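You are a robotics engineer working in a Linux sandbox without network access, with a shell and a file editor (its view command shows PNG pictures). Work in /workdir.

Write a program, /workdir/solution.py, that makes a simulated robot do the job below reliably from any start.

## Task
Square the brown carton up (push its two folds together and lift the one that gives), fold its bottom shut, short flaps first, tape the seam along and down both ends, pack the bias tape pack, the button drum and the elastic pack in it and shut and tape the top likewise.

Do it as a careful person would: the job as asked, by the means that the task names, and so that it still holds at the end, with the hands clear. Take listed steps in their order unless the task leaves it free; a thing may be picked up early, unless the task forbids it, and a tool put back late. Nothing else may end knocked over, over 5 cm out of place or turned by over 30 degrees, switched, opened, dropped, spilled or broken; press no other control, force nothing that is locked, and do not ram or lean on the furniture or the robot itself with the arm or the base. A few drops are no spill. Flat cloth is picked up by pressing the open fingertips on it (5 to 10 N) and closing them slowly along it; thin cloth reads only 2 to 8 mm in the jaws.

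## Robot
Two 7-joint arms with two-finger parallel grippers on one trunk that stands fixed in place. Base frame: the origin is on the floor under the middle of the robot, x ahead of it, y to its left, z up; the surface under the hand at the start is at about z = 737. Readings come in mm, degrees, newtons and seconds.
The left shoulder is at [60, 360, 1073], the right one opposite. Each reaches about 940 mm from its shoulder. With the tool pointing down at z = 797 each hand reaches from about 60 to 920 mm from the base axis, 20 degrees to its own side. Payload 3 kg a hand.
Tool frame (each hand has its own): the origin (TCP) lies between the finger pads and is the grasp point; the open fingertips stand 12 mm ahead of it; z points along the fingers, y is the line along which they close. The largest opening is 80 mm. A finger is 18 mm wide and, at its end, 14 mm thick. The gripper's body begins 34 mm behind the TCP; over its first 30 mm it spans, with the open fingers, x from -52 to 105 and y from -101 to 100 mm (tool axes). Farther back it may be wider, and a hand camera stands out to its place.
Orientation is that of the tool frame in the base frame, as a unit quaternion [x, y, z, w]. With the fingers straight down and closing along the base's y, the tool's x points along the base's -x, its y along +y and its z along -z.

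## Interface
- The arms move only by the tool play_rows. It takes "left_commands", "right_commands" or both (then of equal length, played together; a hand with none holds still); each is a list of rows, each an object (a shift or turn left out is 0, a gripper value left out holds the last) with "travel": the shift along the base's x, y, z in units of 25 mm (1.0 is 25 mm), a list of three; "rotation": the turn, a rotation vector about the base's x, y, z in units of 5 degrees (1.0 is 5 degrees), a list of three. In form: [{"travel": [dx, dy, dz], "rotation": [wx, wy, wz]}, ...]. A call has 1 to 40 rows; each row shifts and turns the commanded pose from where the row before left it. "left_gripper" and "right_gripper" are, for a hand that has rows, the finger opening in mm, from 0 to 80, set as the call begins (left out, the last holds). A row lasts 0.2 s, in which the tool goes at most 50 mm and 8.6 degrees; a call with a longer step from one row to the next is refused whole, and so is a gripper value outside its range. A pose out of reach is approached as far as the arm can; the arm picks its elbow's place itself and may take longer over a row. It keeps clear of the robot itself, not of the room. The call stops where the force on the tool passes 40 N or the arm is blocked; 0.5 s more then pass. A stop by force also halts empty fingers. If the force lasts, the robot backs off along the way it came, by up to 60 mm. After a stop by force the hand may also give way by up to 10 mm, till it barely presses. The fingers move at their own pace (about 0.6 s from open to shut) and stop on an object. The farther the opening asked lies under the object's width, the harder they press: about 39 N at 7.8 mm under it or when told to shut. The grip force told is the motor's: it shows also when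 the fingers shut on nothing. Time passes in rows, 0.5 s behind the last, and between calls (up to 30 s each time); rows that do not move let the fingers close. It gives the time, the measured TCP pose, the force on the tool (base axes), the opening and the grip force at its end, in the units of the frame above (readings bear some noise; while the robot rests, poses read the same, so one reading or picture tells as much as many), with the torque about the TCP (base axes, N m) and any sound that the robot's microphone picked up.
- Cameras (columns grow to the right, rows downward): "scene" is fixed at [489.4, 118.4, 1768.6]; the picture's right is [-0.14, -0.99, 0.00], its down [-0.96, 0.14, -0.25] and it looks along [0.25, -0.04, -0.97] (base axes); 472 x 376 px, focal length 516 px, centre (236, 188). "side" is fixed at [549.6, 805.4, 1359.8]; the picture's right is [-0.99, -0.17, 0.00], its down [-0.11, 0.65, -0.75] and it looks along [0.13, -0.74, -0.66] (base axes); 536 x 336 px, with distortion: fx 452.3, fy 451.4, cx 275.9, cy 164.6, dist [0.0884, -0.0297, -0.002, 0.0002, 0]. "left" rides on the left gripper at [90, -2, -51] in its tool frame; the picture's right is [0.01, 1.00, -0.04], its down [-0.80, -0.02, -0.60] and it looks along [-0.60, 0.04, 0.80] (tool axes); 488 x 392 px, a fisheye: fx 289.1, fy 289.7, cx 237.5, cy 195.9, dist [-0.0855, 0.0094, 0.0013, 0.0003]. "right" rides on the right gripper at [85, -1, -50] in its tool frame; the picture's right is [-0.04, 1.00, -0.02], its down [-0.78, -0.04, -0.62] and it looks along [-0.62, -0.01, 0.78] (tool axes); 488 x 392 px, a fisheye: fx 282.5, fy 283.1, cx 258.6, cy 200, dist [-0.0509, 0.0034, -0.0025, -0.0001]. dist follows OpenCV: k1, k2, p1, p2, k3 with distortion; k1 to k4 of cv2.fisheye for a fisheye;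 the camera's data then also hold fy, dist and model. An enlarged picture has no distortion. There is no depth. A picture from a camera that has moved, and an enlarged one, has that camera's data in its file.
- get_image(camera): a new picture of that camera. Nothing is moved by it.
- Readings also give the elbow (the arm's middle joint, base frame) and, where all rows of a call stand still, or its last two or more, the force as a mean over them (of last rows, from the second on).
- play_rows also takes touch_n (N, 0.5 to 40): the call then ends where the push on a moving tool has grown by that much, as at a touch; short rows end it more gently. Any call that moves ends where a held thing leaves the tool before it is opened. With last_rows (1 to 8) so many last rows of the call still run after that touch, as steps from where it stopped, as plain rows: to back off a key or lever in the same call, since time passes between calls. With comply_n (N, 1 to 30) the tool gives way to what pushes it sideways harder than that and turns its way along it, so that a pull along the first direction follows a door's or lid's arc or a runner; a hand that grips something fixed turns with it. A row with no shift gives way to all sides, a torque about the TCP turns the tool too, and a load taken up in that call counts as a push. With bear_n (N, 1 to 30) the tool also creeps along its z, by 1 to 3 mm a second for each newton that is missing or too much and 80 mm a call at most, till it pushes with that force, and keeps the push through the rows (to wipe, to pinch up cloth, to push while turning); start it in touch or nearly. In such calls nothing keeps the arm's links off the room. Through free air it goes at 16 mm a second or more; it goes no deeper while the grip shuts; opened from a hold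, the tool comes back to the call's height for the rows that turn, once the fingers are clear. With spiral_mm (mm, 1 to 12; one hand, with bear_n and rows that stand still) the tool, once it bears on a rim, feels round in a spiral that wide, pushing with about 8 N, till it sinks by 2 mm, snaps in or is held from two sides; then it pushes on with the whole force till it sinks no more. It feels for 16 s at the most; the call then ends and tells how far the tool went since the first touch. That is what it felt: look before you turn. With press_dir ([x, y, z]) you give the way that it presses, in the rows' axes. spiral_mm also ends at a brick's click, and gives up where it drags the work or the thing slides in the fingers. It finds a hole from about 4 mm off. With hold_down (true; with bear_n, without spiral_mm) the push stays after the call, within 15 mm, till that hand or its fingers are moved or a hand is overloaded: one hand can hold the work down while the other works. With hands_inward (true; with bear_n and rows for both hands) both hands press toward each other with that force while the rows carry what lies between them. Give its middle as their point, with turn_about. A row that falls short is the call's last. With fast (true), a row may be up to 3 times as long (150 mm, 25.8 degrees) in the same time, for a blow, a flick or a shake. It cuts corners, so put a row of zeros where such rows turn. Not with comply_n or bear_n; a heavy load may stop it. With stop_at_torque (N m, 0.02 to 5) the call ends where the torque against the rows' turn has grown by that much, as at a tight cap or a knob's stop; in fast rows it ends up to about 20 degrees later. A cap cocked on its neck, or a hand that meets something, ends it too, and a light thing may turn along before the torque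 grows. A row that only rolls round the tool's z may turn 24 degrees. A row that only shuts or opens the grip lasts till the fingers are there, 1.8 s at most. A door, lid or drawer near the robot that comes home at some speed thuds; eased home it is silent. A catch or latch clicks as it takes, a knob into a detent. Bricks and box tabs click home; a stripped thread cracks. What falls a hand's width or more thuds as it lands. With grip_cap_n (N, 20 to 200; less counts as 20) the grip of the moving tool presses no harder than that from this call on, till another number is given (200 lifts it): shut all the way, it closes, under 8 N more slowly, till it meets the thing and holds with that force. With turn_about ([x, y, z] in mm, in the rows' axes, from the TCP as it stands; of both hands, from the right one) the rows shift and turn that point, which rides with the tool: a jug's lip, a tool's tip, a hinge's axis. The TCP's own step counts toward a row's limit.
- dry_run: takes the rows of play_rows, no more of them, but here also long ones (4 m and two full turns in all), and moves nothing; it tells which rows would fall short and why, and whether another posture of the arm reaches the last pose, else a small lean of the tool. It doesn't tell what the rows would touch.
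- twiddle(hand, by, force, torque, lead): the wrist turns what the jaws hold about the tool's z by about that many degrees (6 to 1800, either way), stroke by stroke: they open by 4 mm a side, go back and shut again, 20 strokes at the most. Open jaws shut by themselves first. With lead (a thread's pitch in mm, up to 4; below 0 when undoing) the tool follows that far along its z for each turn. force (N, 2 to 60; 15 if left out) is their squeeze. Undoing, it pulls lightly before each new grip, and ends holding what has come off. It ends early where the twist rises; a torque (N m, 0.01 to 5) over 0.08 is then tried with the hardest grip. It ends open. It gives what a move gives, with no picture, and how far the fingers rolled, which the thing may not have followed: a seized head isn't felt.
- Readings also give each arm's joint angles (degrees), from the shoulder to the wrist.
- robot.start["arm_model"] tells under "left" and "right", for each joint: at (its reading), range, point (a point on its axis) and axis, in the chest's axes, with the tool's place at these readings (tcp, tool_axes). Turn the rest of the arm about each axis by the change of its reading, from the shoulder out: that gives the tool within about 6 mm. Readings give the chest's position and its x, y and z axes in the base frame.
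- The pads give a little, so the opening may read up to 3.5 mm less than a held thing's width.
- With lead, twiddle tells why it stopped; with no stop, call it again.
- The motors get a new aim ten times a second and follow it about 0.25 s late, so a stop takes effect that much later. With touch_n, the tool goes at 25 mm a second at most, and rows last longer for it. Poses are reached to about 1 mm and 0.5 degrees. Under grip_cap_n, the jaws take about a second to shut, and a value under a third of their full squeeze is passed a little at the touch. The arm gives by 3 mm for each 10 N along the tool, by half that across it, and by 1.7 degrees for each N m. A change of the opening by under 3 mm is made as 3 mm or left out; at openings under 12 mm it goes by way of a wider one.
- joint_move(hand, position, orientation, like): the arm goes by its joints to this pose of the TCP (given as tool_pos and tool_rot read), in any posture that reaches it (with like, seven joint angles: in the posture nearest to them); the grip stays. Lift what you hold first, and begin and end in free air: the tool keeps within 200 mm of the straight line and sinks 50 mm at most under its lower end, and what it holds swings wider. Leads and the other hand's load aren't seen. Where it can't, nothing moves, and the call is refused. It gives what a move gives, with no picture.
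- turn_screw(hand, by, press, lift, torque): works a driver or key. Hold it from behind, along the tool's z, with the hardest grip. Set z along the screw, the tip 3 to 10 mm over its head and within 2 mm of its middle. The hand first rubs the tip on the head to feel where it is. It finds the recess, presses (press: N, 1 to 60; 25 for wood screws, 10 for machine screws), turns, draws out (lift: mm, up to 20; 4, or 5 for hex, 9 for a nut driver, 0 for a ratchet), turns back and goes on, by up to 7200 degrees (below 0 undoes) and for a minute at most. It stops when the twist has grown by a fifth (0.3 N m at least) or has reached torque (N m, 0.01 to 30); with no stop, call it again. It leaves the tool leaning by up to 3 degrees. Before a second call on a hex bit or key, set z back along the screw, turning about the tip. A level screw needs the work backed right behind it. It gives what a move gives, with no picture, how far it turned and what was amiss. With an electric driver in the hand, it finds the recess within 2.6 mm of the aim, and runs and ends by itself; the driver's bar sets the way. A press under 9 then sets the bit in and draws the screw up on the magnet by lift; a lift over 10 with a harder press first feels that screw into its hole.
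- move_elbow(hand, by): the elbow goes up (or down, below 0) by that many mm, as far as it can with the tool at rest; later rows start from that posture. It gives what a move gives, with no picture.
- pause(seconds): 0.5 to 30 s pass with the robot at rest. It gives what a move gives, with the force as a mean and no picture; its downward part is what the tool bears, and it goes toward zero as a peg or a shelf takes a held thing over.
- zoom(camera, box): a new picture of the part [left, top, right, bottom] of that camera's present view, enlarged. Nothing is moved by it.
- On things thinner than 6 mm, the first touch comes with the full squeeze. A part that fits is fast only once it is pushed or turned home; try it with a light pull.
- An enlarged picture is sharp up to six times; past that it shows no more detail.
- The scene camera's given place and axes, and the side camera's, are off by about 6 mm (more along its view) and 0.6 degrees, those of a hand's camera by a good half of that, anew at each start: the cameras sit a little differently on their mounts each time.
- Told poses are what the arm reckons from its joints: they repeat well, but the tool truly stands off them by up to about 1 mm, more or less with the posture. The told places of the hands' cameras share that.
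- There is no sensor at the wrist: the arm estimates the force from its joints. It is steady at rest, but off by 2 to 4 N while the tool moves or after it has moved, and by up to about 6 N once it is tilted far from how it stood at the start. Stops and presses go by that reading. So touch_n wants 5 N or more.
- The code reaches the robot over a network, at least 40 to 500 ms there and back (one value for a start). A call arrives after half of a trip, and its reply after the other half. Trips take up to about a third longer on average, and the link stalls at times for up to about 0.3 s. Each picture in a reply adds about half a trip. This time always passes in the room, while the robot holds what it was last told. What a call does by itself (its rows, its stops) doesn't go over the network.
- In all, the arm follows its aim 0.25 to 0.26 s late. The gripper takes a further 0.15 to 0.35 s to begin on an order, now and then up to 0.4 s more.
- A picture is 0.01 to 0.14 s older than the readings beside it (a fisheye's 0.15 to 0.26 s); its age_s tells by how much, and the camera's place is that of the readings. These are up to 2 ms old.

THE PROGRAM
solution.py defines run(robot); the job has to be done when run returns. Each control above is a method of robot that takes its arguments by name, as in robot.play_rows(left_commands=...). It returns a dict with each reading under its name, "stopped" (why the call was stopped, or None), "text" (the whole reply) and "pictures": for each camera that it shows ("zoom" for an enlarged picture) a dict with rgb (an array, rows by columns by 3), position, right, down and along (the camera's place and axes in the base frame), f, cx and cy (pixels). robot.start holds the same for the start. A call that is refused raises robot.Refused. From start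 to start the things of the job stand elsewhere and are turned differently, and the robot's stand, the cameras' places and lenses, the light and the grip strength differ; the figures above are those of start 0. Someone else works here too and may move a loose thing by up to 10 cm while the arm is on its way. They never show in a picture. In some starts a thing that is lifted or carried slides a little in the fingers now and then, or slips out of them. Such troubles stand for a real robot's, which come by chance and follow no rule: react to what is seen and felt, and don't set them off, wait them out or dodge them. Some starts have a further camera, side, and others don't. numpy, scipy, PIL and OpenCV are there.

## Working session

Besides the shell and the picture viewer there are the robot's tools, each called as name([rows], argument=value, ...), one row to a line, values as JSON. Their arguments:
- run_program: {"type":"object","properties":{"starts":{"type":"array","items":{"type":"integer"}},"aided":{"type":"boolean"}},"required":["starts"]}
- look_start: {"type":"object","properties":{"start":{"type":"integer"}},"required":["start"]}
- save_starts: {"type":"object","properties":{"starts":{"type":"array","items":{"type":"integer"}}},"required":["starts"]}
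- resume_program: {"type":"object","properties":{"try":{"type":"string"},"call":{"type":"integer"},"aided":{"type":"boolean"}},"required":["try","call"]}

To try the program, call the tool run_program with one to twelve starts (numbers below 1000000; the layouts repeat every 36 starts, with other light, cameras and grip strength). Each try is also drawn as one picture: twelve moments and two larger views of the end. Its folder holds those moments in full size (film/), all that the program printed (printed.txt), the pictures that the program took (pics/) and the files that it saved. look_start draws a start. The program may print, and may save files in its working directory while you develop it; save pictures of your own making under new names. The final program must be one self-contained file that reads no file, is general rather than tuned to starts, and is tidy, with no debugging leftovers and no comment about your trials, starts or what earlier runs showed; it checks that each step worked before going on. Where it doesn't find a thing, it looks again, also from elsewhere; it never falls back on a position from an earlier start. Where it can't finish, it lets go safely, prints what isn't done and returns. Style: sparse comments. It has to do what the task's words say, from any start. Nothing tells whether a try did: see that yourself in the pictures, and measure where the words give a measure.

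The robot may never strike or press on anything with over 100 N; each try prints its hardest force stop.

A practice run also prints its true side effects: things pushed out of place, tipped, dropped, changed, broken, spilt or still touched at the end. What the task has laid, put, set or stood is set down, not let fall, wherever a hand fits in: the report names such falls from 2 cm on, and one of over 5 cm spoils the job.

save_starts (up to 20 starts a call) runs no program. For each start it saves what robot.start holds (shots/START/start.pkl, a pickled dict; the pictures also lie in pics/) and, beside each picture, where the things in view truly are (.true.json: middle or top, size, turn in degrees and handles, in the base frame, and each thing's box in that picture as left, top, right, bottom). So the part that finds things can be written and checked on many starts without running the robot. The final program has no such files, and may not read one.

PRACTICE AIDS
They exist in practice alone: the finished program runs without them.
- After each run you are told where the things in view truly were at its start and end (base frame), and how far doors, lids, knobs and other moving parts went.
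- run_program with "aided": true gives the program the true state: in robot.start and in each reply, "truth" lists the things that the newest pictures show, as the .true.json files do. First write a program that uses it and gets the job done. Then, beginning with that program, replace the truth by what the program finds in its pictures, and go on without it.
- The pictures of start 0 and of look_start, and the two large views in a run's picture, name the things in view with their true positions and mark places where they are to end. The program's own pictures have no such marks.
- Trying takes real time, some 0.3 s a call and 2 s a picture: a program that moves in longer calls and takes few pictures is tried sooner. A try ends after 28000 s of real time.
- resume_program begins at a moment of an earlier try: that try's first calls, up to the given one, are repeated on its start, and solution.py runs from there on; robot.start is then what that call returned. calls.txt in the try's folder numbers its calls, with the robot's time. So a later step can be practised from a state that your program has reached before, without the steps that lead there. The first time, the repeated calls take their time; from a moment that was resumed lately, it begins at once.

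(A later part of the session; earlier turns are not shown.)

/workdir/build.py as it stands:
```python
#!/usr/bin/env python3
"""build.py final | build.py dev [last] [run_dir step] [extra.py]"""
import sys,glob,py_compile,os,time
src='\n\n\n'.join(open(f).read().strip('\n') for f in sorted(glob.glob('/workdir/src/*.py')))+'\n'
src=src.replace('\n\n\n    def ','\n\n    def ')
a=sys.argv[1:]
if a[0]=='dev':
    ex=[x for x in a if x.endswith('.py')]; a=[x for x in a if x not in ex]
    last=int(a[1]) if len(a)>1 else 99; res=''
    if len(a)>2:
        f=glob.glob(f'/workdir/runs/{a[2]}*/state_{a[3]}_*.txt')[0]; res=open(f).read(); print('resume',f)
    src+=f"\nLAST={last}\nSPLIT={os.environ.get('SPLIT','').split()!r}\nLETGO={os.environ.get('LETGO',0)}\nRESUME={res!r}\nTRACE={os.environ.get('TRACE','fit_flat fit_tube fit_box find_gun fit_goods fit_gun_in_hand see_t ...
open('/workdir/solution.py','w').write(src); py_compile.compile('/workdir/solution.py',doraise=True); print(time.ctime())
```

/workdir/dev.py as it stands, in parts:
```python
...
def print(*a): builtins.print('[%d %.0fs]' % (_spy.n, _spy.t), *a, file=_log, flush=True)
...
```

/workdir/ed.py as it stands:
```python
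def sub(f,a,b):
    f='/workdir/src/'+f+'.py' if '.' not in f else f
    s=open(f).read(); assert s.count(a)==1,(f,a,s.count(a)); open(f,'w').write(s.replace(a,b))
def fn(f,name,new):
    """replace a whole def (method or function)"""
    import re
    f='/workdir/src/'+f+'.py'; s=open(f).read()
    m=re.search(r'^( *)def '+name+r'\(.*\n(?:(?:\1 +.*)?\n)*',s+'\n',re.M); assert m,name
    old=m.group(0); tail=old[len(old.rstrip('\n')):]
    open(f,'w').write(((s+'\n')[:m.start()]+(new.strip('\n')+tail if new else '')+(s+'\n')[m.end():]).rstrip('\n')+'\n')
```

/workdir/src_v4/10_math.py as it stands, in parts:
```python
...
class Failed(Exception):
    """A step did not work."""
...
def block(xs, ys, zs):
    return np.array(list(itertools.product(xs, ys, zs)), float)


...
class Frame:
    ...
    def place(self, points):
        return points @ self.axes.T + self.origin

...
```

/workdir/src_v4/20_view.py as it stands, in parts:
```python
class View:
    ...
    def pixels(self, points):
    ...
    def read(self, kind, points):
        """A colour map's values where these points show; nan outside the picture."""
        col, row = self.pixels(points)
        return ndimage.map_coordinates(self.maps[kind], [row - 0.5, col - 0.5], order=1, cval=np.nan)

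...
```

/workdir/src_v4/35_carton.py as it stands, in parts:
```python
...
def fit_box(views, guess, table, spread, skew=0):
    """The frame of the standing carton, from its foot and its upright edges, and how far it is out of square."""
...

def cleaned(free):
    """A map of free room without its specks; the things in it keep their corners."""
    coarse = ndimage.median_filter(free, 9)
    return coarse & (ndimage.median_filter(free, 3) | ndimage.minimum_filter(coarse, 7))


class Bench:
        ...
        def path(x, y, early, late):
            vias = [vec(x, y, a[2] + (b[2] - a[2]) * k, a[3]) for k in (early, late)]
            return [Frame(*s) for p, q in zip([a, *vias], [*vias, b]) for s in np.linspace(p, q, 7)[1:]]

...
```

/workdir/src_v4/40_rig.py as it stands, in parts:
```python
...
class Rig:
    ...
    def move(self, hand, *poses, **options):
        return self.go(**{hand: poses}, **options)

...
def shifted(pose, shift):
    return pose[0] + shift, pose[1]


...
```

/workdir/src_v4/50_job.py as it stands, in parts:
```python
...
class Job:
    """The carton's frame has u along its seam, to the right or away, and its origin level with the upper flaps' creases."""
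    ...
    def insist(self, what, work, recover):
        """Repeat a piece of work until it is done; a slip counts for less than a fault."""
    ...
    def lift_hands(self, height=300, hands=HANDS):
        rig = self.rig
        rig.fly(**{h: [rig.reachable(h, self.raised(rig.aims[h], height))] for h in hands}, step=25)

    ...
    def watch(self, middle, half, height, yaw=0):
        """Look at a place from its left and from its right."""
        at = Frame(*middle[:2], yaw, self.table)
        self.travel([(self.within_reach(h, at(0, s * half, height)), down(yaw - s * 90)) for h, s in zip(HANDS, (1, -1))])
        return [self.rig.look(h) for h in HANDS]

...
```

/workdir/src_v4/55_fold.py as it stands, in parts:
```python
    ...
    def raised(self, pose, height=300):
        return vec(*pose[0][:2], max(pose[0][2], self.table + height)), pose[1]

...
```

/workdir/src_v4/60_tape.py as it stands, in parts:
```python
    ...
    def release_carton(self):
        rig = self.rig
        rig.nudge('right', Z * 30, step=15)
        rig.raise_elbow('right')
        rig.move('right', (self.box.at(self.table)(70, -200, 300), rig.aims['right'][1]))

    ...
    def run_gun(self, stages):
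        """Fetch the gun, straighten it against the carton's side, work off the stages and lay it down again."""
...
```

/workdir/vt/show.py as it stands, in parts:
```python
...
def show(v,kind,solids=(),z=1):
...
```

View /workdir/m2.png

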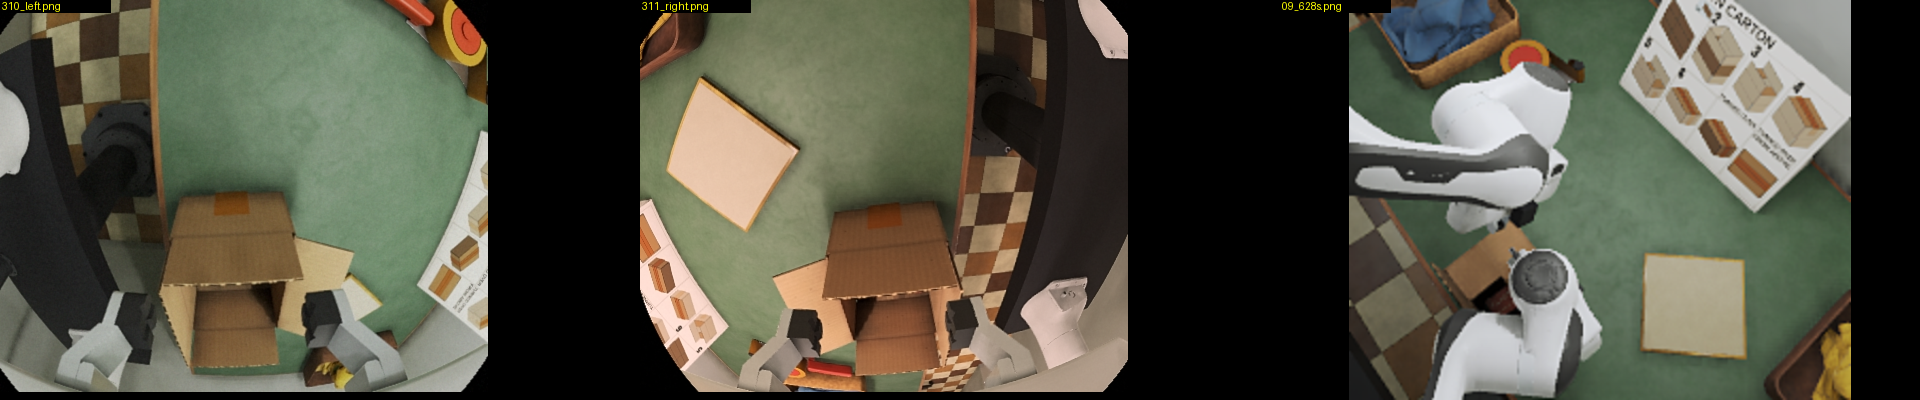

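View /workdir/m.png

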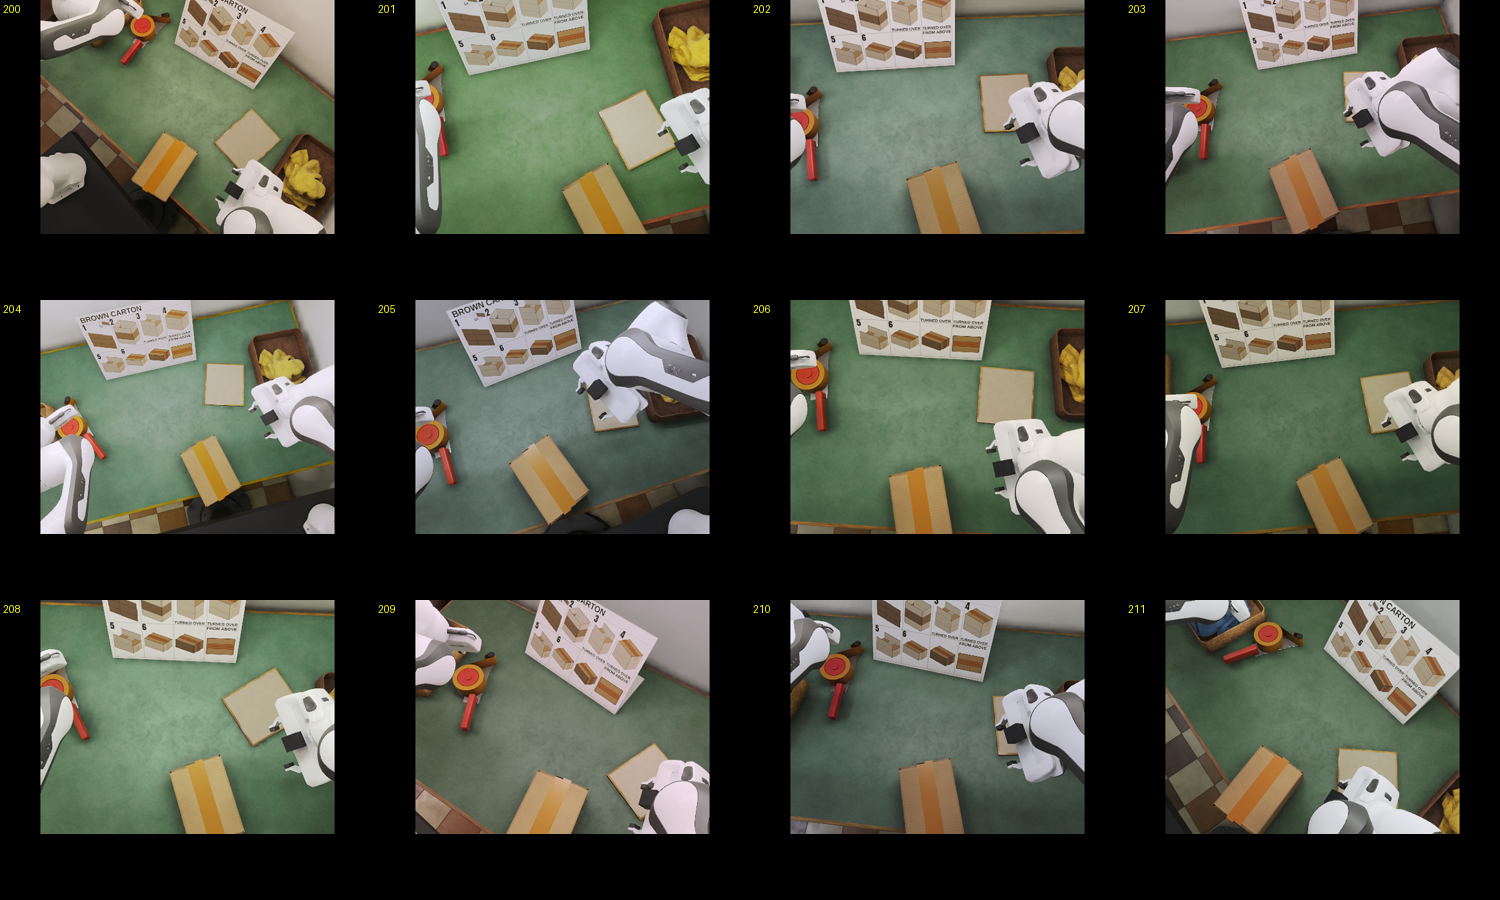

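```bash
cd /workdir && sed -n 1,3p runs/105_start211/calls.txt | cut -c1-300; grep -n "" runs/105_start211/calls.txt | sed -n '292,312p' | cut -c1-220; tail -2 runs/105_start211/calls.txt | cut -c1-200; cat dev.py; python3 - <<'E'
from PIL import Image, ImageDraw
import glob,os,re
W=Image.new('RGB',(1560,880)); d=ImageDraw.Draw(W)
for k,s in enumerate(range(200,212)):
    fs=sorted(glob.glob(f'runs/105_start{s}/pics/*.png'))
    n=[int(os.path.basename(f).split('_')[0]) for f in fs]
    pair=[(fs[i],fs[i+1]) for i in range(len(fs)-1) if 'left' in fs[i] and 'right' in fs[i+1] and n[i+1]==n[i]+1][-1]
    for j,f in enumerate(pair):
        x,y=((k%3)*2+j)*260,(k//3)*220
        W.paste(Image.open(f).convert('RGB').crop((115,150,375,370)),(x,y)); d.text((x+3,y+3),f'{s} {os.path.basename(f)}',fill=(255,255,0))
W.save('m.png')
E
```

```text
1 1.9 s joint_move
2 3.9 s joint_move
3 5.1 s pause
292:292 639.5 s play_rows
293:293 641.8 s play_rows
294:294 647.3 s play_rows
295:295 652.0 s play_rows
296:296 654.4 s play_rows
297:297 656.5 s play_rows
298:298 660.6 s play_rows
299:299 662.1 s play_rows
300:300 664.3 s play_rows
301:301 667.6 s joint_move
302:302 668.8 s pause
303:303 668.9 s get_image
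304:304 671.4 s play_rows
305:305 672.5 s play_rows
306:306 673.7 s pause
307:307 673.9 s get_image
308:308 676.7 s play_rows
309:309 679.4 s play_rows
310:310 681.7 s play_rows
311:311 683.4 s play_rows
312:312 685.5 s play_rows
363 785.0 s move_elbow
364 787.5 s play_rows


# ---- development wrapper ----
import builtins, pickle, base64, zlib, sys, traceback, time
np.set_printoptions(precision=1, suppress=True, linewidth=200)
_log = open('log.txt', 'w'); _moves = open('moves.txt', 'w')
def _g(v, p='%.0f'): return ','.join(p % x for x in v)
class Spy:
    def __init__(s, robot, n=0):
        s.r = robot; s.start = robot.start; s.Refused = robot.Refused; s.n = n; s.T = {}; s.t = 0; s.take(robot.start); s.rig = None
    def take(s, r):
        s.fresh = set(); s.t = r.get('time_s', s.t)
        for t in r.get('truth') or []: s.T[t['name']] = t; s.fresh.add(t['name'])
    def ang(s, n):
        n = 'brown carton ' + n
        return '%.0f' % s.T[n]['now'] if n in s.fresh else '?'
    def truth(s):
        if not s.fresh: return ''
        o = 'W%s B[%s] T[%s]' % (s.ang('left wall') if s.ang('left wall') != '?' else s.ang('right wall'), *[' '.join(s.ang('%s %s flap' % (a, e)) for a in ('left', 'right', 'front', 'back')) for e in ('bottom', 'top')])
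        c = s.T['brown carton'] if 'brown carton' in s.fresh else None
        if c:
            a = c['yaw']
            if c['tilt'] < 30: o += ' flat %s y%.0f t%.0f' % (_g(vec(*c['centre']) + 75 * vec(cos(a), sin(a), 0)), a, c['tilt'])
            elif 'brown carton back wall' in s.fresh: o += ' box %s y%.0f t%.0f' % (_g((vec(*c['centre']) + s.T['brown carton back wall']['centre']) / 2), a, c['tilt'])
            else: o += ' front %s y%.0f t%.0f' % (_g(c['centre']), a, c['tilt'])
        return o
    def things(s):
        return ' | '.join('%s %s y%.0f t%.0f' % (n.split()[-2], _g(s.T[n]['centre']), s.T[n]['yaw'], s.T[n]['tilt']) for n in ('red tape gun', *GOODS) if n in s.fresh)
    def inhand(s, r):
        if 'red tape gun' not in s.fresh or not 15 < r['left_grip_width'] < 40: return ''
        g = s.T['red tape gun']; P = vec(*r['left_tool_pos']); R = Rotation.from_quat(r['left_tool_rot']).as_matrix()
        c, h = (vec(*g['centre']) - P) @ R, (vec(*g['handles'][0]) - P) @ R
        return 'c%s h%s piv%.0f pry%.0f M%s' % (_g(c), _g(h), np.degrees(np.arctan2((c - h)[2], -(c - h)[0])), np.degrees(np.arcsin(unit(c - h)[1])), _g(vec(*r['left_ft_torque']) @ R * 100))
    def __getattr__(s, name):
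        def call(**k):
            f = sys._getframe(1)
            while f and not (isinstance(f.f_locals.get('self'), Job) and f.f_code.co_name not in ('insist', 'travel')): f = f.f_back
            where = f.f_code.co_name if f else ''
            try: r = getattr(s.r, name)(**k)
            except s.Refused as e:
                print('REFUSED', where, name, e); raise
            s.n += 1; s.take(r)
            if 'left_tool_pos' in r:
                hs = ' '.join('%s %s F%s w%.0f' % (h[0].upper(), _g(r[h + '_tool_pos']), _g(r[h + '_wrist_force']), r[h + '_grip_width']) for h in HANDS)
                extra = ' | '.join(l for l in r['text'].split('\n') if not l.startswith(('left_', 'right_', 'left joints', 'right joints', 'time_s', 'chest', 'stops so far', 'hardest', 'truth')))
                extra = extra.replace('the force on the tool changed by as much as was asked', 'touch').split('; the commanded')[0].split('(the readings')[0]
                if name != 'pause': builtins.print(s.n, where, hs, s.truth(), extra, '#', *[_g(r[h + '_joint angles']) for h in HANDS], '#', s.things(), '#', s.inhand(r), file=_moves, flush=True)
                if extra and name != 'pause' and not extra.rstrip().endswith(('touch', 'rip', 'snap')) and 'mean' not in extra: print('>>', where, extra)
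            else: builtins.print(s.n, where, name, k.get('camera'), file=_moves, flush=True)
            return {k: v for k, v in r.items() if k != 'truth'}
        return call
def print(*a): builtins.print('[%d %.0fs]' % (_spy.n, _spy.t), *a, file=_log, flush=True)
def _show(x):
    if isinstance(x, Frame): return '(%s)' % _g(x.state, '%.1f')
    if isinstance(x, (tuple, list)): return ' '.join(map(_show, x))
    if isinstance(x, np.ndarray) and x.ndim == 2: return _g(np.ptp(x, axis=0))
    if isinstance(x, float): return '%.2f' % x
    return str(x).replace('\n', '')
def _trace(name):
    f = globals()[name]
    def g(*a, **k):
        r = f(*a, **k); print('  ', name, *[x for x in a if isinstance(x, str)], _show(r), '~', _spy.things() if 'g' in name.split('_')[1][0] else _spy.truth()); return r
    globals()[name] = g
for _n in TRACE:
    if _n in globals(): _trace(_n)
_go = Rig.go
def _split(self, left=(), right=(), **k):
    f = sys._getframe(1)
    while f and f.f_code.co_name not in SPLIT: f = f.f_back
    n = max(len(left), len(right))
    if not f or n < 2: return _go(self, left, right, **k)
    for i in range(n):
        if _go(self, *[[p[min(i, len(p) - 1)]] if p else () for p in (left, right)], **k): return True
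        k.pop('opening', None)
    return False
Rig.go = _split
def _pack(x):
    if isinstance(x, (Frame, Bench, Arm, Rig, Job)): return ('@' + type(x).__name__, {k: _pack(v) for k, v in x.__dict__.items() if k not in ('robot', 'now')})
    if isinstance(x, dict): return {k: _pack(v) for k, v in x.items()}
    if isinstance(x, (list, tuple)): return type(x)(_pack(v) for v in x)
    if isinstance(x, View): return None
    if isinstance(x, np.ndarray) and x.size > 9999: return x.round().astype(np.float32)
    return x
def _unpack(x):
    if isinstance(x, tuple) and len(x) == 2 and isinstance(x[0], str) and x[0][:1] == '@':
        o = object.__new__(globals()[x[0][1:]]); o.__dict__.update(_unpack(x[1])); return o
    if isinstance(x, dict): return {k: _unpack(v) for k, v in x.items()}
    if isinstance(x, (list, tuple)): return type(x)(_unpack(v) for v in x)
    return x
def run(robot):
    global _spy
    if RESUME:
        first, n, state = pickle.loads(zlib.decompress(base64.b64decode(RESUME)))
        _spy = Spy(robot, n); old = _unpack(state); now = robot.start if 'left_tool_pos' in robot.start else _spy.pause(seconds=0.5)
        init = Rig.__init__; Rig.__init__ = lambda s, r: None; job = Job(_spy); job.__dict__.update(old.__dict__); job.rig.robot = _spy; job.rig.now = now; job.bench.free = job.bench.free.astype(bool)
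        for h in HANDS:
            if norm(job.rig.aims[h][0] - job.rig.pose(h)[0]) > 12: print('DIVERGED', h, job.rig.aims[h][0], job.rig.pose(h)[0]); job.rig.aims[h] = job.rig.pose(h)
    else:
        first = 0; _spy = Spy(robot); job = Job(_spy)
    t0 = time.time()
    for i, (name, step) in list(enumerate(job.steps()))[first:LAST]:
        try: step()
        except Exception as e:
            print('FAILED', i, name, repr(e), _spy.truth(), ' < '.join('%s:%d' % (f.name, f.lineno) for f in traceback.extract_tb(e.__traceback__)[:0:-1]))
            for c in ('scene', 'left', 'right'): _spy.get_image(camera=c)
            if LETGO: job.let_go()
            return
        print('done', i, name, _spy.truth(), _show([job.lay_at, job.fold_at, job.tape_at]) if i == 0 else '')
        open('state_%d_%d.txt' % (i + 1, _spy.n), 'w').write(base64.b64encode(zlib.compress(pickle.dumps((i + 1, _spy.n, _pack(job))))).decode())
    try:
        if 'extra' in globals(): extra(job)
    except Exception: print(repr(sys.exc_info()[1]), [(f.name, f.lineno) for f in traceback.extract_tb(sys.exc_info()[2])])
    print('END real %.0f s' % (time.time() - t0))
```

View /workdir/m.png

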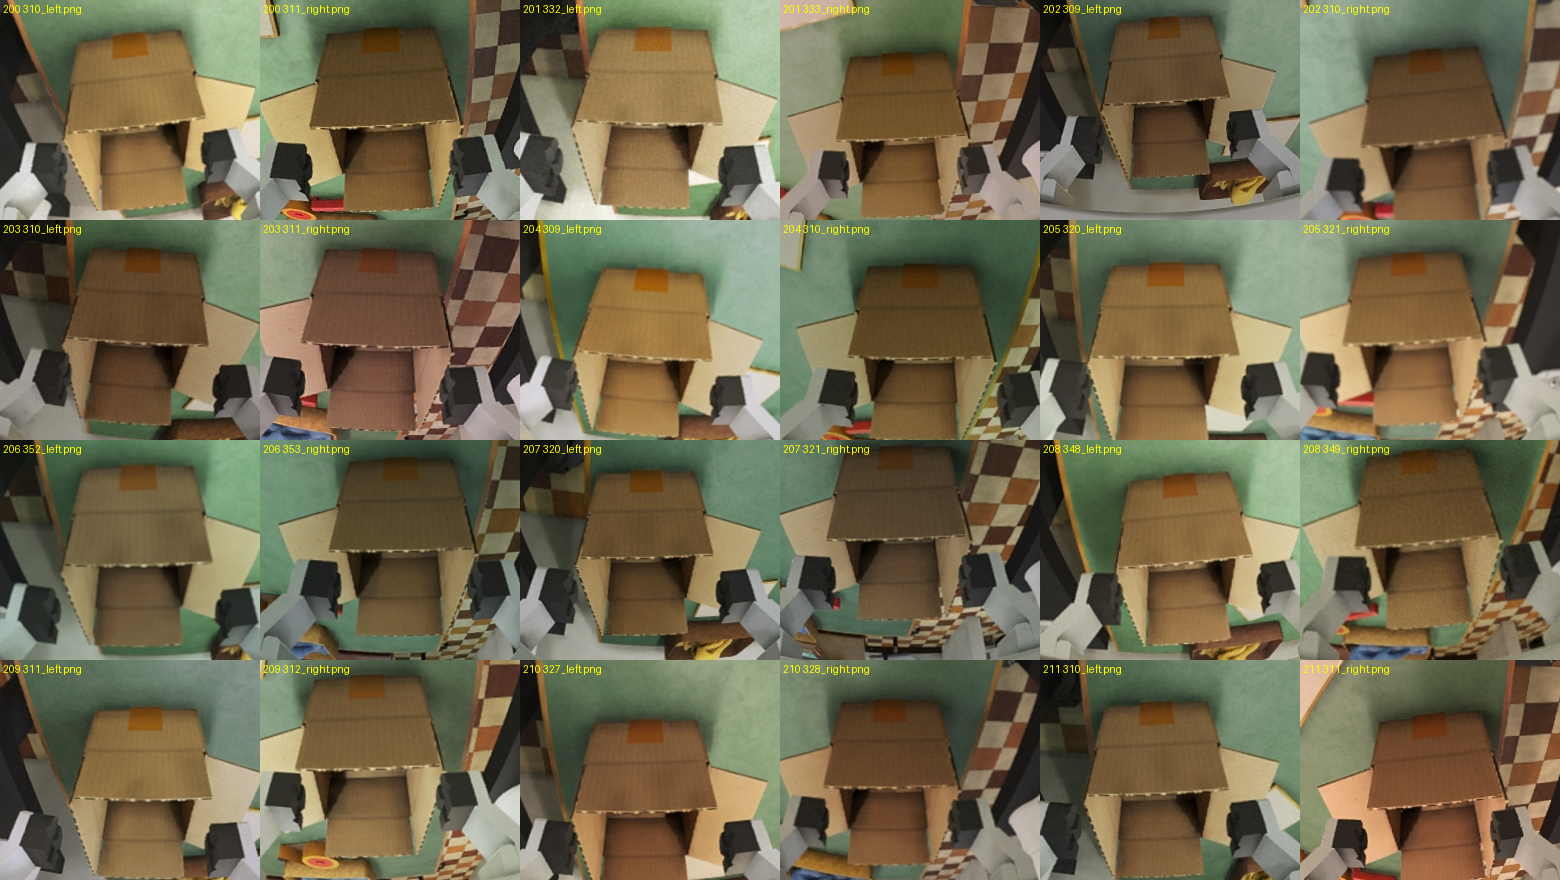

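```bash
cd /workdir && cat dv.sh; for f in $(grep -o 'exp/[a-z_0-9]*.py' dv.sh); do cat $f; done; grep -l see_tape -r src_v* exp vt *.py | head; ls runs | tail -30 | tr '\n' ' '; ls runs/103_start111 runs/103_start111/pics | tail -12 | tr '\n' ' '
```

```text
TRACE=none ./build.py dev 99 exp/fglog.py exp/ends.py exp/boxerr.py $@

_data = []
_fg = find_fallen_gun
def find_fallen_gun(v, z):
    g, q = _fg(v, z)
    _data.append((z, v.pic, v.tone, v.eye)); pickle.dump(_data, open('gun.pkl', 'wb'))
    if 0.6 < q < 1: print('  see', len(_data) - 1, g.state[:3], g.rest, '%.2f' % q)
    return g, q
def _wrapm(name):
    f = getattr(Job, name)
    def g(self, *a):
        gun = a[0] if a else self.gun
        if _data: print('ACT', name, self.box.local(gun.origin)[:2].round(), round(gun.yaw), gun.rest)
        return f(self, *a)
    setattr(Job, name, g)
for _n in ('drag_gun', 'hoist_gun', 'grip_gun'): _wrapm(_n)

def extra(job):
    from PIL import Image
    rig, box = job.rig, job.box
    out = []
    rig.swing('left', (box(190, 0, 160), down(box.yaw - 180)))
    rig.move('left', (box(190, 0, 50), down(box.yaw - 180)))
    out.append(rig.look('left').pic['rgb'])
    rig.move('left', (box(190, 250, 200), down(box.yaw - 140)))
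    rig.swing('right', (box(-165, 0, 160), down(box.yaw)))
    rig.move('right', (box(-165, 0, 50), down(box.yaw)))
    out.append(rig.look('right').pic['rgb'])
    Image.fromarray(np.hstack([np.asarray(o)[70:330, 130:380] for o in out])).save('ends.png')

_fb = fit_box
def fit_box(views, *a):
    r = _fb(views, *a)
    T = _spy.T
    if r[0] is None: print('  BOX none', len(views))
    elif 'brown carton' in _spy.fresh and 'brown carton back wall' in _spy.fresh:
        e = r[0].local((vec(*T['brown carton']['centre']) + T['brown carton back wall']['centre']) / 2)
        print('  BOX', len(views), e[:2], '%.1f' % wrap(T['brown carton']['yaw'] - r[0].yaw, 180), 's%.1f' % r[1])
    return r
build.py
101_start108 101_start111 101_start116 101_start117 101_start118 101_start119 103_start108 103_start111 103_start116 103_start117 103_start124 103_start125 103_start133 103_start143 104_start117 104_start125 104_start133 104_start143 105_start200 105_start201 105_start202 105_start203 105_start204 105_start205 105_start206 105_start207 105_start208 105_start209 105_start210 105_start211 438_left.json 438_left.png 446_left.json 446_left.png 457_left.json 457_left.png 476_left.json 476_left.png 487_left.json 487_left.png 493_right.json 493_right.png 
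```

```bash
cd /workdir && cat > e1.py <<'E'
from ed import *
sub('35_carton', 'def cleaned(free):', '''def tape_contrast(view, box, u, w):
    """How much warmer than the card beside it a band is that crosses this place on the carton's middle line."""
    warm = np.nan_to_num(view.read('warm', box.place(block([u], range(-60, 61, 4), [w]))))
    return ndimage.uniform_filter(warm, 7)[10:21].max() - np.median(np.r_[warm[:5], warm[-5:]])


def cleaned(free):''')
fn('60_tape', 'tape', '''    def bare_stretches(self):
        """Look at the tape from both ends, again from elsewhere if some of it does not show."""
        places = {(-1, -22): (-114, -14), (-1, -39): (-114, -28), 'start': (-80, 6), 'first half': (-25, 6),
                  'second half': (25, 6), 'end': (80, 6), (1, -20): (114, -14), (1, -39): (114, -28)}
        for half, above, aslant in ((170, 120, 65), (200, 90, 50)):
            box = self.box
            views = self.watch(box.origin, half, box.origin[2] - self.table + above, box.yaw - aslant)
            self.box = fit_box(views, box, self.table, 24, self.skew)[0] or box
            places = {name: (u, w) for name, (u, w) in places.items()
                      if max(tape_contrast(view, self.box, u, w) for view, side in zip(views, (1, -1)) if side * u > -100) < 0.07}
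            if not places:
                break
        self.lift_hands()
        return set(places)

    def tape(self):
        self.laid, self.rolled = set(), set()
        self.rig.move('left', self.raised(shifted(self.rig.aims['left'], self.box.v * 120), 280))
        for _ in range(2):
            stages = [self.tape_near_end, self.tape_seam, self.tape_far_end]
            self.insist('Taping', lambda: self.run_gun(stages), self.give_up_gun)
            self.release_carton()
            bare = self.bare_stretches()
            if not bare:
                return
            self.laid -= bare - {'end'}
        raise Failed('the tape does not show all along the seam and down both ends')
''')
E
PYTHONPATH=$PYTHONPATH:. python3 e1.py && cat > exp/tc.py <<'E'

_tc = tape_contrast
_vals = []
def tape_contrast(view, box, u, w):
    r = _tc(view, box, u, w); _vals.append('%.2f' % r)
    if w == -28:
        _vals.append('(' + ' '.join('%.2f' % _tc(view, box, u, x) for x in (-36, -44, -52, -60, -70)) + ')')
        _ims.append(np.asarray(view.pic['rgb'])[90:370, 70:430].copy())
        for p in box.place(np.vstack([block([u], (-60, -44, 0, 44, 60), (-14, -28)), block((-80, -25, 25, 80), (-60, 0, 60), [6])])):
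            c, r_ = view.pixels(p); cv2.circle(_ims[-1], (int(c) - 70, int(r_) - 90), 1, (0, 0, 255), -1)
    return r
_ims = []
_bs = Job.bare_stretches
def _bare(self):
    from PIL import Image
    _vals.clear(); r = _bs(self); print('TAPE', *_vals, r)
    Image.fromarray(np.hstack(_ims)).save('ends.png')
    return r
Job.bare_stretches = _bare
E
sed -i 's#exp/ends.py#exp/tc.py#' dv.sh && bash dv.sh && tail -32 src/60_tape.py | head -8; cat sl.sh
```

```text
Tue Jan  5 02:46:11 2027
                del stages[0]
            self.tear_off()
            self.check_hold()
        self.return_gun()

    def bare_stretches(self):
        """Look at the tape from both ends, again from elsewhere if some of it does not show."""
        places = {(-1, -22): (-114, -14), (-1, -39): (-114, -28), 'start': (-80, 6), 'first half': (-25, 6),
X='done [0-9] \|done 1[0-4]\|BOX [12]\|END\|>> .*held thing\|: row 1$\|REFUSED\|stopped: the held thing\|ACT grip_gun' W=${W:-230} ./lg.sh $1 | sed -E 's/; the comm.*//; s/stopped in row/row/; s/## runs.//; s/out of reach, approached as far as the arm can/OOR/; s/ \(1 is at the shoulder\)//; s/^\[([0-9]+) [0-9]+s\]/\1/; s/ W[0-9?]+ B.* t[0-9]+//; s/ < <lambda>.*//; s/the force on the tool passed its limit at/F/; s/Packing the //' | cut -c1-130
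```

run_program(starts=[203,205,207,208], aided=true)

```text
start 203: the program ran to its end; ended at 788 s after 375 calls; force stops 0; side effects: none; picture: runs/106_start203/film.png
truly, at the start (base frame, mm): bias tape pack middle [768.0, -256.0, 766.0], turned 111.0 degrees; brown carton inside top [644.0, 137.0, 819.0], turned -91.0 degrees; button drum middle [709.0, -180.0, 768.0], turned -100.0 degrees; elastic pack middle [826.0, -202.0, 765.0], turned 62.0 degrees; brown carton left bottom flap middle [604.0, 173.0, 749.0], turned to 0.0 degrees (shut 90.0, open 0.0); brown carton left wall middle [689.0, 172.0, 749.0], turned to 2.0 degrees (shut 90.0, open 0.0); brown carton front bottom flap middle [600.0, 138.0, 742.0], turned to 0.0 degrees (shut 90.0, open 0.0); brown carton left top flap middle [774.0, 171.0, 749.0], turned to 0.0 degrees (shut 90.0, open 0.0); brown carton front top flap middle [778.0, 136.0, 742.0], turned to 0.0 degrees (shut 90.0, open 0.0); red tape gun middle [769.0, 409.0, 770.0], turned -6.0 degrees; brown carton back bottom flap middle [598.0, -12.0, 751.0], turned to 0.0 degrees (shut 90.0, open 0.0); brown carton back wall middle [687.0, -13.0, 751.0], turned to 178.0 degrees (shut 90.0, open 0.0); brown carton right bottom flap middle [602.0, -47.0, 745.0], turned to -0.0 degrees (shut 90.0, open 0.0); brown carton back top flap middle [776.0, -14.0, 751.0], turned to 0.0 degrees (shut 90.0, open 0.0); brown carton right wall middle [687.0, -48.0, 745.0], turned to 2.0 degrees (shut 90.0, open 0.0); order board middle [755.0, -229.0, 746.0], turned -100.0 degrees
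truly, at the end (base frame, mm): brown carton middle [460.0, -2.0, 793.0], turned -167.0 degrees; bias tape pack middle [440.0, 51.0, 759.0], turned -76.0 degrees; button drum middle [428.0, 114.0, 760.0], turned 95.0 degrees; elastic pack middle [445.0, 54.0, 786.0], turned -76.0 degrees; brown carton right top flap middle [367.0, 56.0, 840.0], turned to 89.9 degrees (shut 90.0, open 0.0); brown carton left top flap middle [511.0, 87.0, 840.0], turned to 89.9 degrees (shut 90.0, open 0.0); brown carton back top flap middle [427.0, 108.0, 844.0], turned to 90.2 degrees (shut 90.0, open 0.0); brown carton front top flap middle [451.0, 35.0, 844.0], turned to 90.2 degrees (shut 90.0, open 0.0); brown carton right wall middle [330.0, 46.0, 793.0], turned to 87.5 degrees (shut 90.0, open 0.0); brown carton left wall middle [548.0, 98.0, 793.0], turned to 87.5 degrees (shut 90.0, open 0.0); brown carton back wall middle [418.0, 146.0, 793.0], turned to 92.5 degrees (shut 90.0, open 0.0); brown carton right bottom flap middle [367.0, 56.0, 746.0], turned to 89.7 degrees (shut 90.0, open 0.0); brown carton left bottom flap middle [511.0, 87.0, 746.0], turned to 89.7 degrees (shut 90.0, open 0.0); brown carton back bottom flap middle [427.0, 108.0, 742.0], turned to 90.0 degrees (shut 90.0, open 0.0); brown carton front bottom flap middle [451.0, 35.0, 742.0], turned to 90.0 degrees (shut 90.0, open 0.0); red tape gun middle [768.0, 410.0, 770.0], turned -6.0 degrees
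truly, parts that move: brown carton left bottom flap turns from 90 (shut) to 0 (open) degrees: 0 at the start, 0 to 99.6 on the way, 89.7 at the end; brown carton left wall turns from 90 (shut) to 0 (open) degrees: 2 at the start, 2 to 91.2 on the way, 87.5 at the end; brown carton front bottom flap turns from 90 (shut) to 0 (open) degrees: 0 at the start, 0 to 90.3 on the way, 90 at the end; brown carton left top flap turns from 90 (shut) to 0 (open) degrees: 0 at the start, 0 to 90.3 on the way, 89.9 at the end; brown carton front top flap turns from 90 (shut) to 0 (open) degrees: 0 at the start, -3.3 to 90.3 on the way, 90.2 at the end; brown carton back bottom flap turns from 90 (shut) to 0 (open) degrees: 0 at the start, 0 to 90.3 on the way, 90 at the end; brown carton back wall turns from 90 (shut) to 0 (open) degrees: 178 at the start, 88.8 to 178 on the way, 92.5 at the end; brown carton right bottom flap turns from 90 (shut) to 0 (open) degrees: -0 at the start, -0 to 90.6 on the way, 89.7 at the end

start 205: the program ran to its end; ended at 814 s after 390 calls; force stops 0; side effects: none; picture: runs/106_start205/film.png
truly, at the start (base frame, mm): bias tape pack middle [564.0, -368.0, 759.0], turned -125.0 degrees; brown carton inside top [608.0, 36.0, 810.0], turned -176.0 degrees; button drum middle [524.0, -283.0, 760.0], turned -93.0 degrees; elastic pack middle [632.0, -306.0, 758.0], turned 22.0 degrees; order board middle [563.0, -326.0, 738.0], turned -105.0 degrees; small yellow t-shirt middle [555.0, -570.0, 784.0], its own corners (two of the hem, then the upper outer ends) [[542.0, -649.0, 753.0], [550.0, -576.0, 753.0], [662.0, -544.0, 753.0], [468.0, -607.0, 753.0]], the middle of its top edge [596.0, -493.0, 757.0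], 21% lying open; brown carton left bottom flap middle [640.0, 79.0, 740.0], turned to 0.0 degrees (shut 90.0, open 0.0); brown carton front bottom flap middle [605.0, 80.0, 734.0], turned to 0.0 degrees (shut 90.0, open 0.0); red tape gun middle [655.0, 319.0, 761.0], turned 0.0 degrees; dark willow basket middle [563.0, -575.0, 769.0], turned -13.0 degrees; brown carton left wall middle [646.0, -6.0, 740.0], turned to 2.0 degrees (shut 90.0, open 0.0); brown carton back bottom flap middle [455.0, 71.0, 743.0], turned to 0.0 degrees (shut 90.0, open 0.0); brown carton right bottom flap middle [420.0, 65.0, 736.0], turned to -0.0 degrees (shut 90.0, open 0.0); brown carton back top flap middle [467.0, -107.0, 743.0], turned to 0.0 degrees (shut 90.0, open 0.0); brown carton back wall middle [461.0, -18.0, 743.0], turned to 178.0 degrees (shut 90.0, open 0.0); brown carton front top flap middle [616.0, -97.0, 734.0], turned to 0.0 degrees (shut 90.0, open 0.0)
truly, at the end (base frame, mm): brown carton middle [411.0, -74.0, 784.0], turned -167.0 degrees; bias tape pack middle [397.0, -20.0, 751.0], turned 102.0 degrees; brown carton inside top [394.0, 1.0, 740.0], turned -167.0 degrees; button drum middle [382.0, 43.0, 752.0], turned 99.0 degrees; elastic pack middle [391.0, -20.0, 781.0], turned 103.0 degrees; brown carton left top flap middle [463.0, 15.0, 831.0], turned to 89.9 degrees (shut 90.0, open 0.0); brown carton right top flap middle [319.0, -14.0, 831.0], turned to 89.9 degrees (shut 90.0, open 0.0); brown carton back top flap middle [379.0, 37.0, 835.0], turned to 90.2 degrees (shut 90.0, open 0.0); brown carton front top flap middle [403.0, -36.0, 835.0], turned to 90.2 degrees (shut 90.0, open 0.0); brown carton left wall middle [500.0, 25.0, 784.0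], turned to 87.4 degrees (shut 90.0, open 0.0); brown carton right wall middle [282.0, -24.0, 784.0], turned to 87.4 degrees (shut 90.0, open 0.0); brown carton back wall middle [371.0, 75.0, 784.0], turned to 92.6 degrees (shut 90.0, open 0.0); brown carton left bottom flap middle [463.0, 15.0, 737.0], turned to 89.7 degrees (shut 90.0, open 0.0); brown carton right bottom flap middle [319.0, -14.0, 737.0], turned to 89.7 degrees (shut 90.0, open 0.0); brown carton back bottom flap middle [379.0, 37.0, 734.0], turned to 90.0 degrees (shut 90.0, open 0.0); brown carton front bottom flap middle [403.0, -36.0, 734.0], turned to 90.0 degrees (shut 90.0, open 0.0)
truly, parts that move: brown carton left bottom flap turns from 90 (shut) to 0 (open) degrees: 0 at the start, 0 to 99.5 on the way, 89.7 at the end; brown carton front bottom flap turns from 90 (shut) to 0 (open) degrees: 0 at the start, -0.1 to 90.3 on the way, 90 at the end; brown carton left wall turns from 90 (shut) to 0 (open) degrees: 2 at the start, 2 to 90.8 on the way, 87.4 at the end; brown carton back bottom flap turns from 90 (shut) to 0 (open) degrees: 0 at the start, 0 to 90.3 on the way, 90 at the end; brown carton right bottom flap turns from 90 (shut) to 0 (open) degrees: -0 at the start, -0 to 90.3 on the way, 89.7 at the end; brown carton back top flap turns from 90 (shut) to 0 (open) degrees: 0 at the start, -90.2 to 90.3 on the way, 90.2 at the end; brown carton back wall turns from 90 (shut) to 0 (open) degrees: 178 at the start, 89.2 to 178 on the way, 92.6 at the end; brown carton front top flap turns from 90 (shut) to 0 (open) degrees: 0 at the start, -3.5 to 90.3 on the way, 90.2 at the end

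start 207: the program ran to its end; ended at 782 s after 383 calls; force stops 0; side effects: none; picture: runs/106_start207/film.png
truly, at the start (base frame, mm): bias tape pack middle [691.0, -259.0, 756.0], turned 107.0 degrees; brown carton inside top [722.0, 252.0, 809.0], turned -168.0 degrees; button drum middle [679.0, -189.0, 757.0], turned 17.0 degrees; elastic pack middle [752.0, -177.0, 755.0], turned -7.0 degrees; brown carton back bottom flap middle [566.0, 265.0, 742.0], turned to 0.0 degrees (shut 90.0, open 0.0); brown carton back wall middle [584.0, 178.0, 742.0], turned to 178.0 degrees (shut 90.0, open 0.0); order board middle [723.0, -214.0, 736.0], turned -93.0 degrees; brown carton back top flap middle [602.0, 91.0, 742.0], turned to 0.0 degrees (shut 90.0, open 0.0); brown carton front bottom flap middle [712.0, 296.0, 733.0], turned to 0.0 degrees (shut 90.0, open 0.0); brown carton left bottom flap middle [748.0, 299.0, 739.0], turned to 0.0 degrees (shut 90.0, open 0.0); small yellow t-shirt middle [685.0, -459.0, 783.0], its own corners (two of the hem, then the upper outer ends) [[680.0, -538.0, 753.0], [681.0, -466.0, 753.0], [789.0, -423.0, 752.0], [602.0, -504.0, 752.0]], the middle of its top edge [719.0, -379.0, 756.0], 21% lying open; brown carton left wall middle [765.0, 216.0, 739.0], turned to 2.0 degrees (shut 90.0, open 0.0); brown carton front top flap middle [749.0, 122.0, 733.0], turned to 0.0 degrees (shut 90.0, open 0.0)
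truly, at the end (base frame, mm): brown carton middle [454.0, -7.0, 783.0], turned -165.0 degrees; bias tape pack middle [438.0, 45.0, 749.0], turned -74.0 degrees; brown carton inside top [434.0, 67.0, 739.0], turned -165.0 degrees; button drum middle [416.0, 108.0, 750.0], turned 123.0 degrees; elastic pack middle [435.0, 48.0, 777.0], turned 105.0 degrees; brown carton right top flap middle [360.0, 49.0, 830.0], turned to 89.8 degrees (shut 90.0, open 0.0); brown carton left top flap middle [503.0, 83.0, 830.0], turned to 89.8 degrees (shut 90.0, open 0.0); brown carton front top flap middle [444.0, 30.0, 834.0], turned to 90.2 degrees (shut 90.0, open 0.0); brown carton back top flap middle [418.0, 103.0, 834.0], turned to 90.1 degrees (shut 90.0, open 0.0); brown carton right wall middle [323.0, 38.0, 783.0], turned to 87.5 degrees (shut 90.0, open 0.0); brown carton left wall middle [539.0, 95.0, 783.0], turned to 87.5 degrees (shut 90.0, open 0.0); brown carton back wall middle [409.0, 140.0, 783.0], turned to 92.5 degrees (shut 90.0, open 0.0); brown carton left bottom flap middle [503.0, 83.0, 736.0], turned to 89.7 degrees (shut 90.0, open 0.0); brown carton front bottom flap middle [444.0, 30.0, 733.0], turned to 90.0 degrees (shut 90.0, open 0.0); brown carton back bottom flap middle [418.0, 103.0, 733.0], turned to 90.0 degrees (shut 90.0, open 0.0)
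truly, parts that move: brown carton back bottom flap turns from 90 (shut) to 0 (open) degrees: 0 at the start, 0 to 90.3 on the way, 90 at the end; brown carton back wall turns from 90 (shut) to 0 (open) degrees: 178 at the start, 88.7 to 178 on the way, 92.5 at the end; brown carton back top flap turns from 90 (shut) to 0 (open) degrees: 0 at the start, -92.4 to 90.3 on the way, 90.1 at the end; brown carton front bottom flap turns from 90 (shut) to 0 (open) degrees: 0 at the start, -0.2 to 90.3 on the way, 90 at the end; brown carton left bottom flap turns from 90 (shut) to 0 (open) degrees: 0 at the start, 0 to 99.7 on the way, 89.7 at the end; brown carton left wall turns from 90 (shut) to 0 (open) degrees: 2 at the start, 2 to 91.3 on the way, 87.5 at the end; brown carton front top flap turns from 90 (shut) to 0 (open) degrees: 0 at the start, -2.7 to 90.2 on the way, 90.2 at the end; brown carton right top flap turns from 90 (shut) to 0 (open) degrees: -0 at the start, -0.1 to 99.5 on the way, 89.8 at the end

start 208: the program ran to its end; ended at 784 s after 389 calls; force stops 0; side effects: none; picture: runs/106_start208/film.png
truly, at the start (base frame, mm): bias tape pack middle [637.0, -185.0, 760.0], turned -177.0 degrees; brown carton inside top [662.0, 283.0, 812.0], turned -179.0 degrees; button drum middle [685.0, -76.0, 760.0], turned 127.0 degrees; elastic pack middle [756.0, -170.0, 759.0], turned 103.0 degrees; brown carton back bottom flap middle [512.0, 326.0, 744.0], turned to 0.0 degrees (shut 90.0, open 0.0); brown carton right bottom flap middle [477.0, 322.0, 738.0], turned to -0.0 degrees (shut 90.0, open 0.0); brown carton back wall middle [513.0, 237.0, 744.0], turned to 178.0 degrees (shut 90.0, open 0.0); brown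 carton front bottom flap middle [662.0, 328.0, 735.0], turned to 0.0 degrees (shut 90.0, open 0.0); brown carton back top flap middle [514.0, 148.0, 744.0], turned to 0.0 degrees (shut 90.0, open 0.0); order board middle [673.0, -158.0, 739.0], turned -152.0 degrees; brown carton left bottom flap middle [697.0, 324.0, 742.0], turned to 0.0 degrees (shut 90.0, open 0.0); brown carton right top flap middle [479.0, 152.0, 738.0], turned to -0.0 degrees (shut 90.0, open 0.0); brown carton left wall middle [698.0, 239.0, 742.0], turned to 2.0 degrees (shut 90.0, open 0.0); brown carton front top flap middle [664.0, 150.0, 735.0], turned to 0.0 degrees (shut 90.0, open 0.0); brown carton left top flap middle [699.0, 154.0, 742.0], turned to 0.0 degrees (shut 90.0, open 0.0); small yellow t-shirt middle [599.0, -432.0, 784.0], its own corners (two of the hem, then the upper outer ends) [[600.0, -512.0, 754.0], [595.0, -439.0, 754.0], [700.0, -388.0, 754.0], [520.0, -484.0, 754.0]], the middle of its top edge [627.0, -349.0, 758.0], 20% lying open
truly, at the end (base frame, mm): brown carton middle [405.0, -19.0, 786.0], turned -166.0 degrees; bias tape pack middle [385.0, 33.0, 752.0], turned -76.0 degrees; brown carton inside top [387.0, 56.0, 741.0], turned -166.0 degrees; button drum middle [370.0, 96.0, 752.0], turned -35.0 degrees; elastic pack middle [386.0, 38.0, 781.0], turned -74.0 degrees; brown carton right top flap middle [312.0, 40.0, 833.0], turned to 89.9 degrees (shut 90.0, open 0.0); brown carton left top flap middle [456.0, 71.0, 833.0], turned to 89.9 degrees (shut 90.0, open 0.0); brown carton front top flap middle [396.0, 19.0, 836.0], turned to 90.2 degrees (shut 90.0, open 0.0); brown carton back top flap middle [372.0, 92.0, 836.0], turned to 90.2 degrees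 (shut 90.0, open 0.0); brown carton right wall middle [276.0, 29.0, 786.0], turned to 87.5 degrees (shut 90.0, open 0.0); brown carton left wall middle [493.0, 82.0, 786.0], turned to 87.5 degrees (shut 90.0, open 0.0); brown carton back wall middle [363.0, 129.0, 786.0], turned to 92.5 degrees (shut 90.0, open 0.0); brown carton right bottom flap middle [312.0, 40.0, 739.0], turned to 89.7 degrees (shut 90.0, open 0.0); brown carton left bottom flap middle [456.0, 71.0, 739.0], turned to 89.7 degrees (shut 90.0, open 0.0); brown carton front bottom flap middle [396.0, 19.0, 735.0], turned to 90.0 degrees (shut 90.0, open 0.0); brown carton back bottom flap middle [372.0, 92.0, 735.0], turned to 90.0 degrees (shut 90.0, open 0.0)
truly, parts that move: brown carton back bottom flap turns from 90 (shut) to 0 (open) degrees: 0 at the start, 0 to 90.3 on the way, 90 at the end; brown carton right bottom flap turns from 90 (shut) to 0 (open) degrees: -0 at the start, -0.1 to 91.2 on the way, 89.7 at the end; brown carton back wall turns from 90 (shut) to 0 (open) degrees: 178 at the start, 88.7 to 178 on the way, 92.5 at the end; brown carton front bottom flap turns from 90 (shut) to 0 (open) degrees: 0 at the start, -0.1 to 90.3 on the way, 90 at the end; brown carton back top flap turns from 90 (shut) to 0 (open) degrees: 0 at the start, -92.4 to 90.3 on the way, 90.2 at the end; brown carton left bottom flap turns from 90 (shut) to 0 (open) degrees: 0 at the start, 0 to 99.7 on the way, 89.7 at the end; brown carton right top flap turns from 90 (shut) to 0 (open) degrees: -0 at the start, -0.1 to 99.5 on the way, 89.9 at the end; brown carton left wall turns from 90 (shut) to 0 (open) degrees: 2 at the start, 2 to 91.3 on the way, 87.5 at the end
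```

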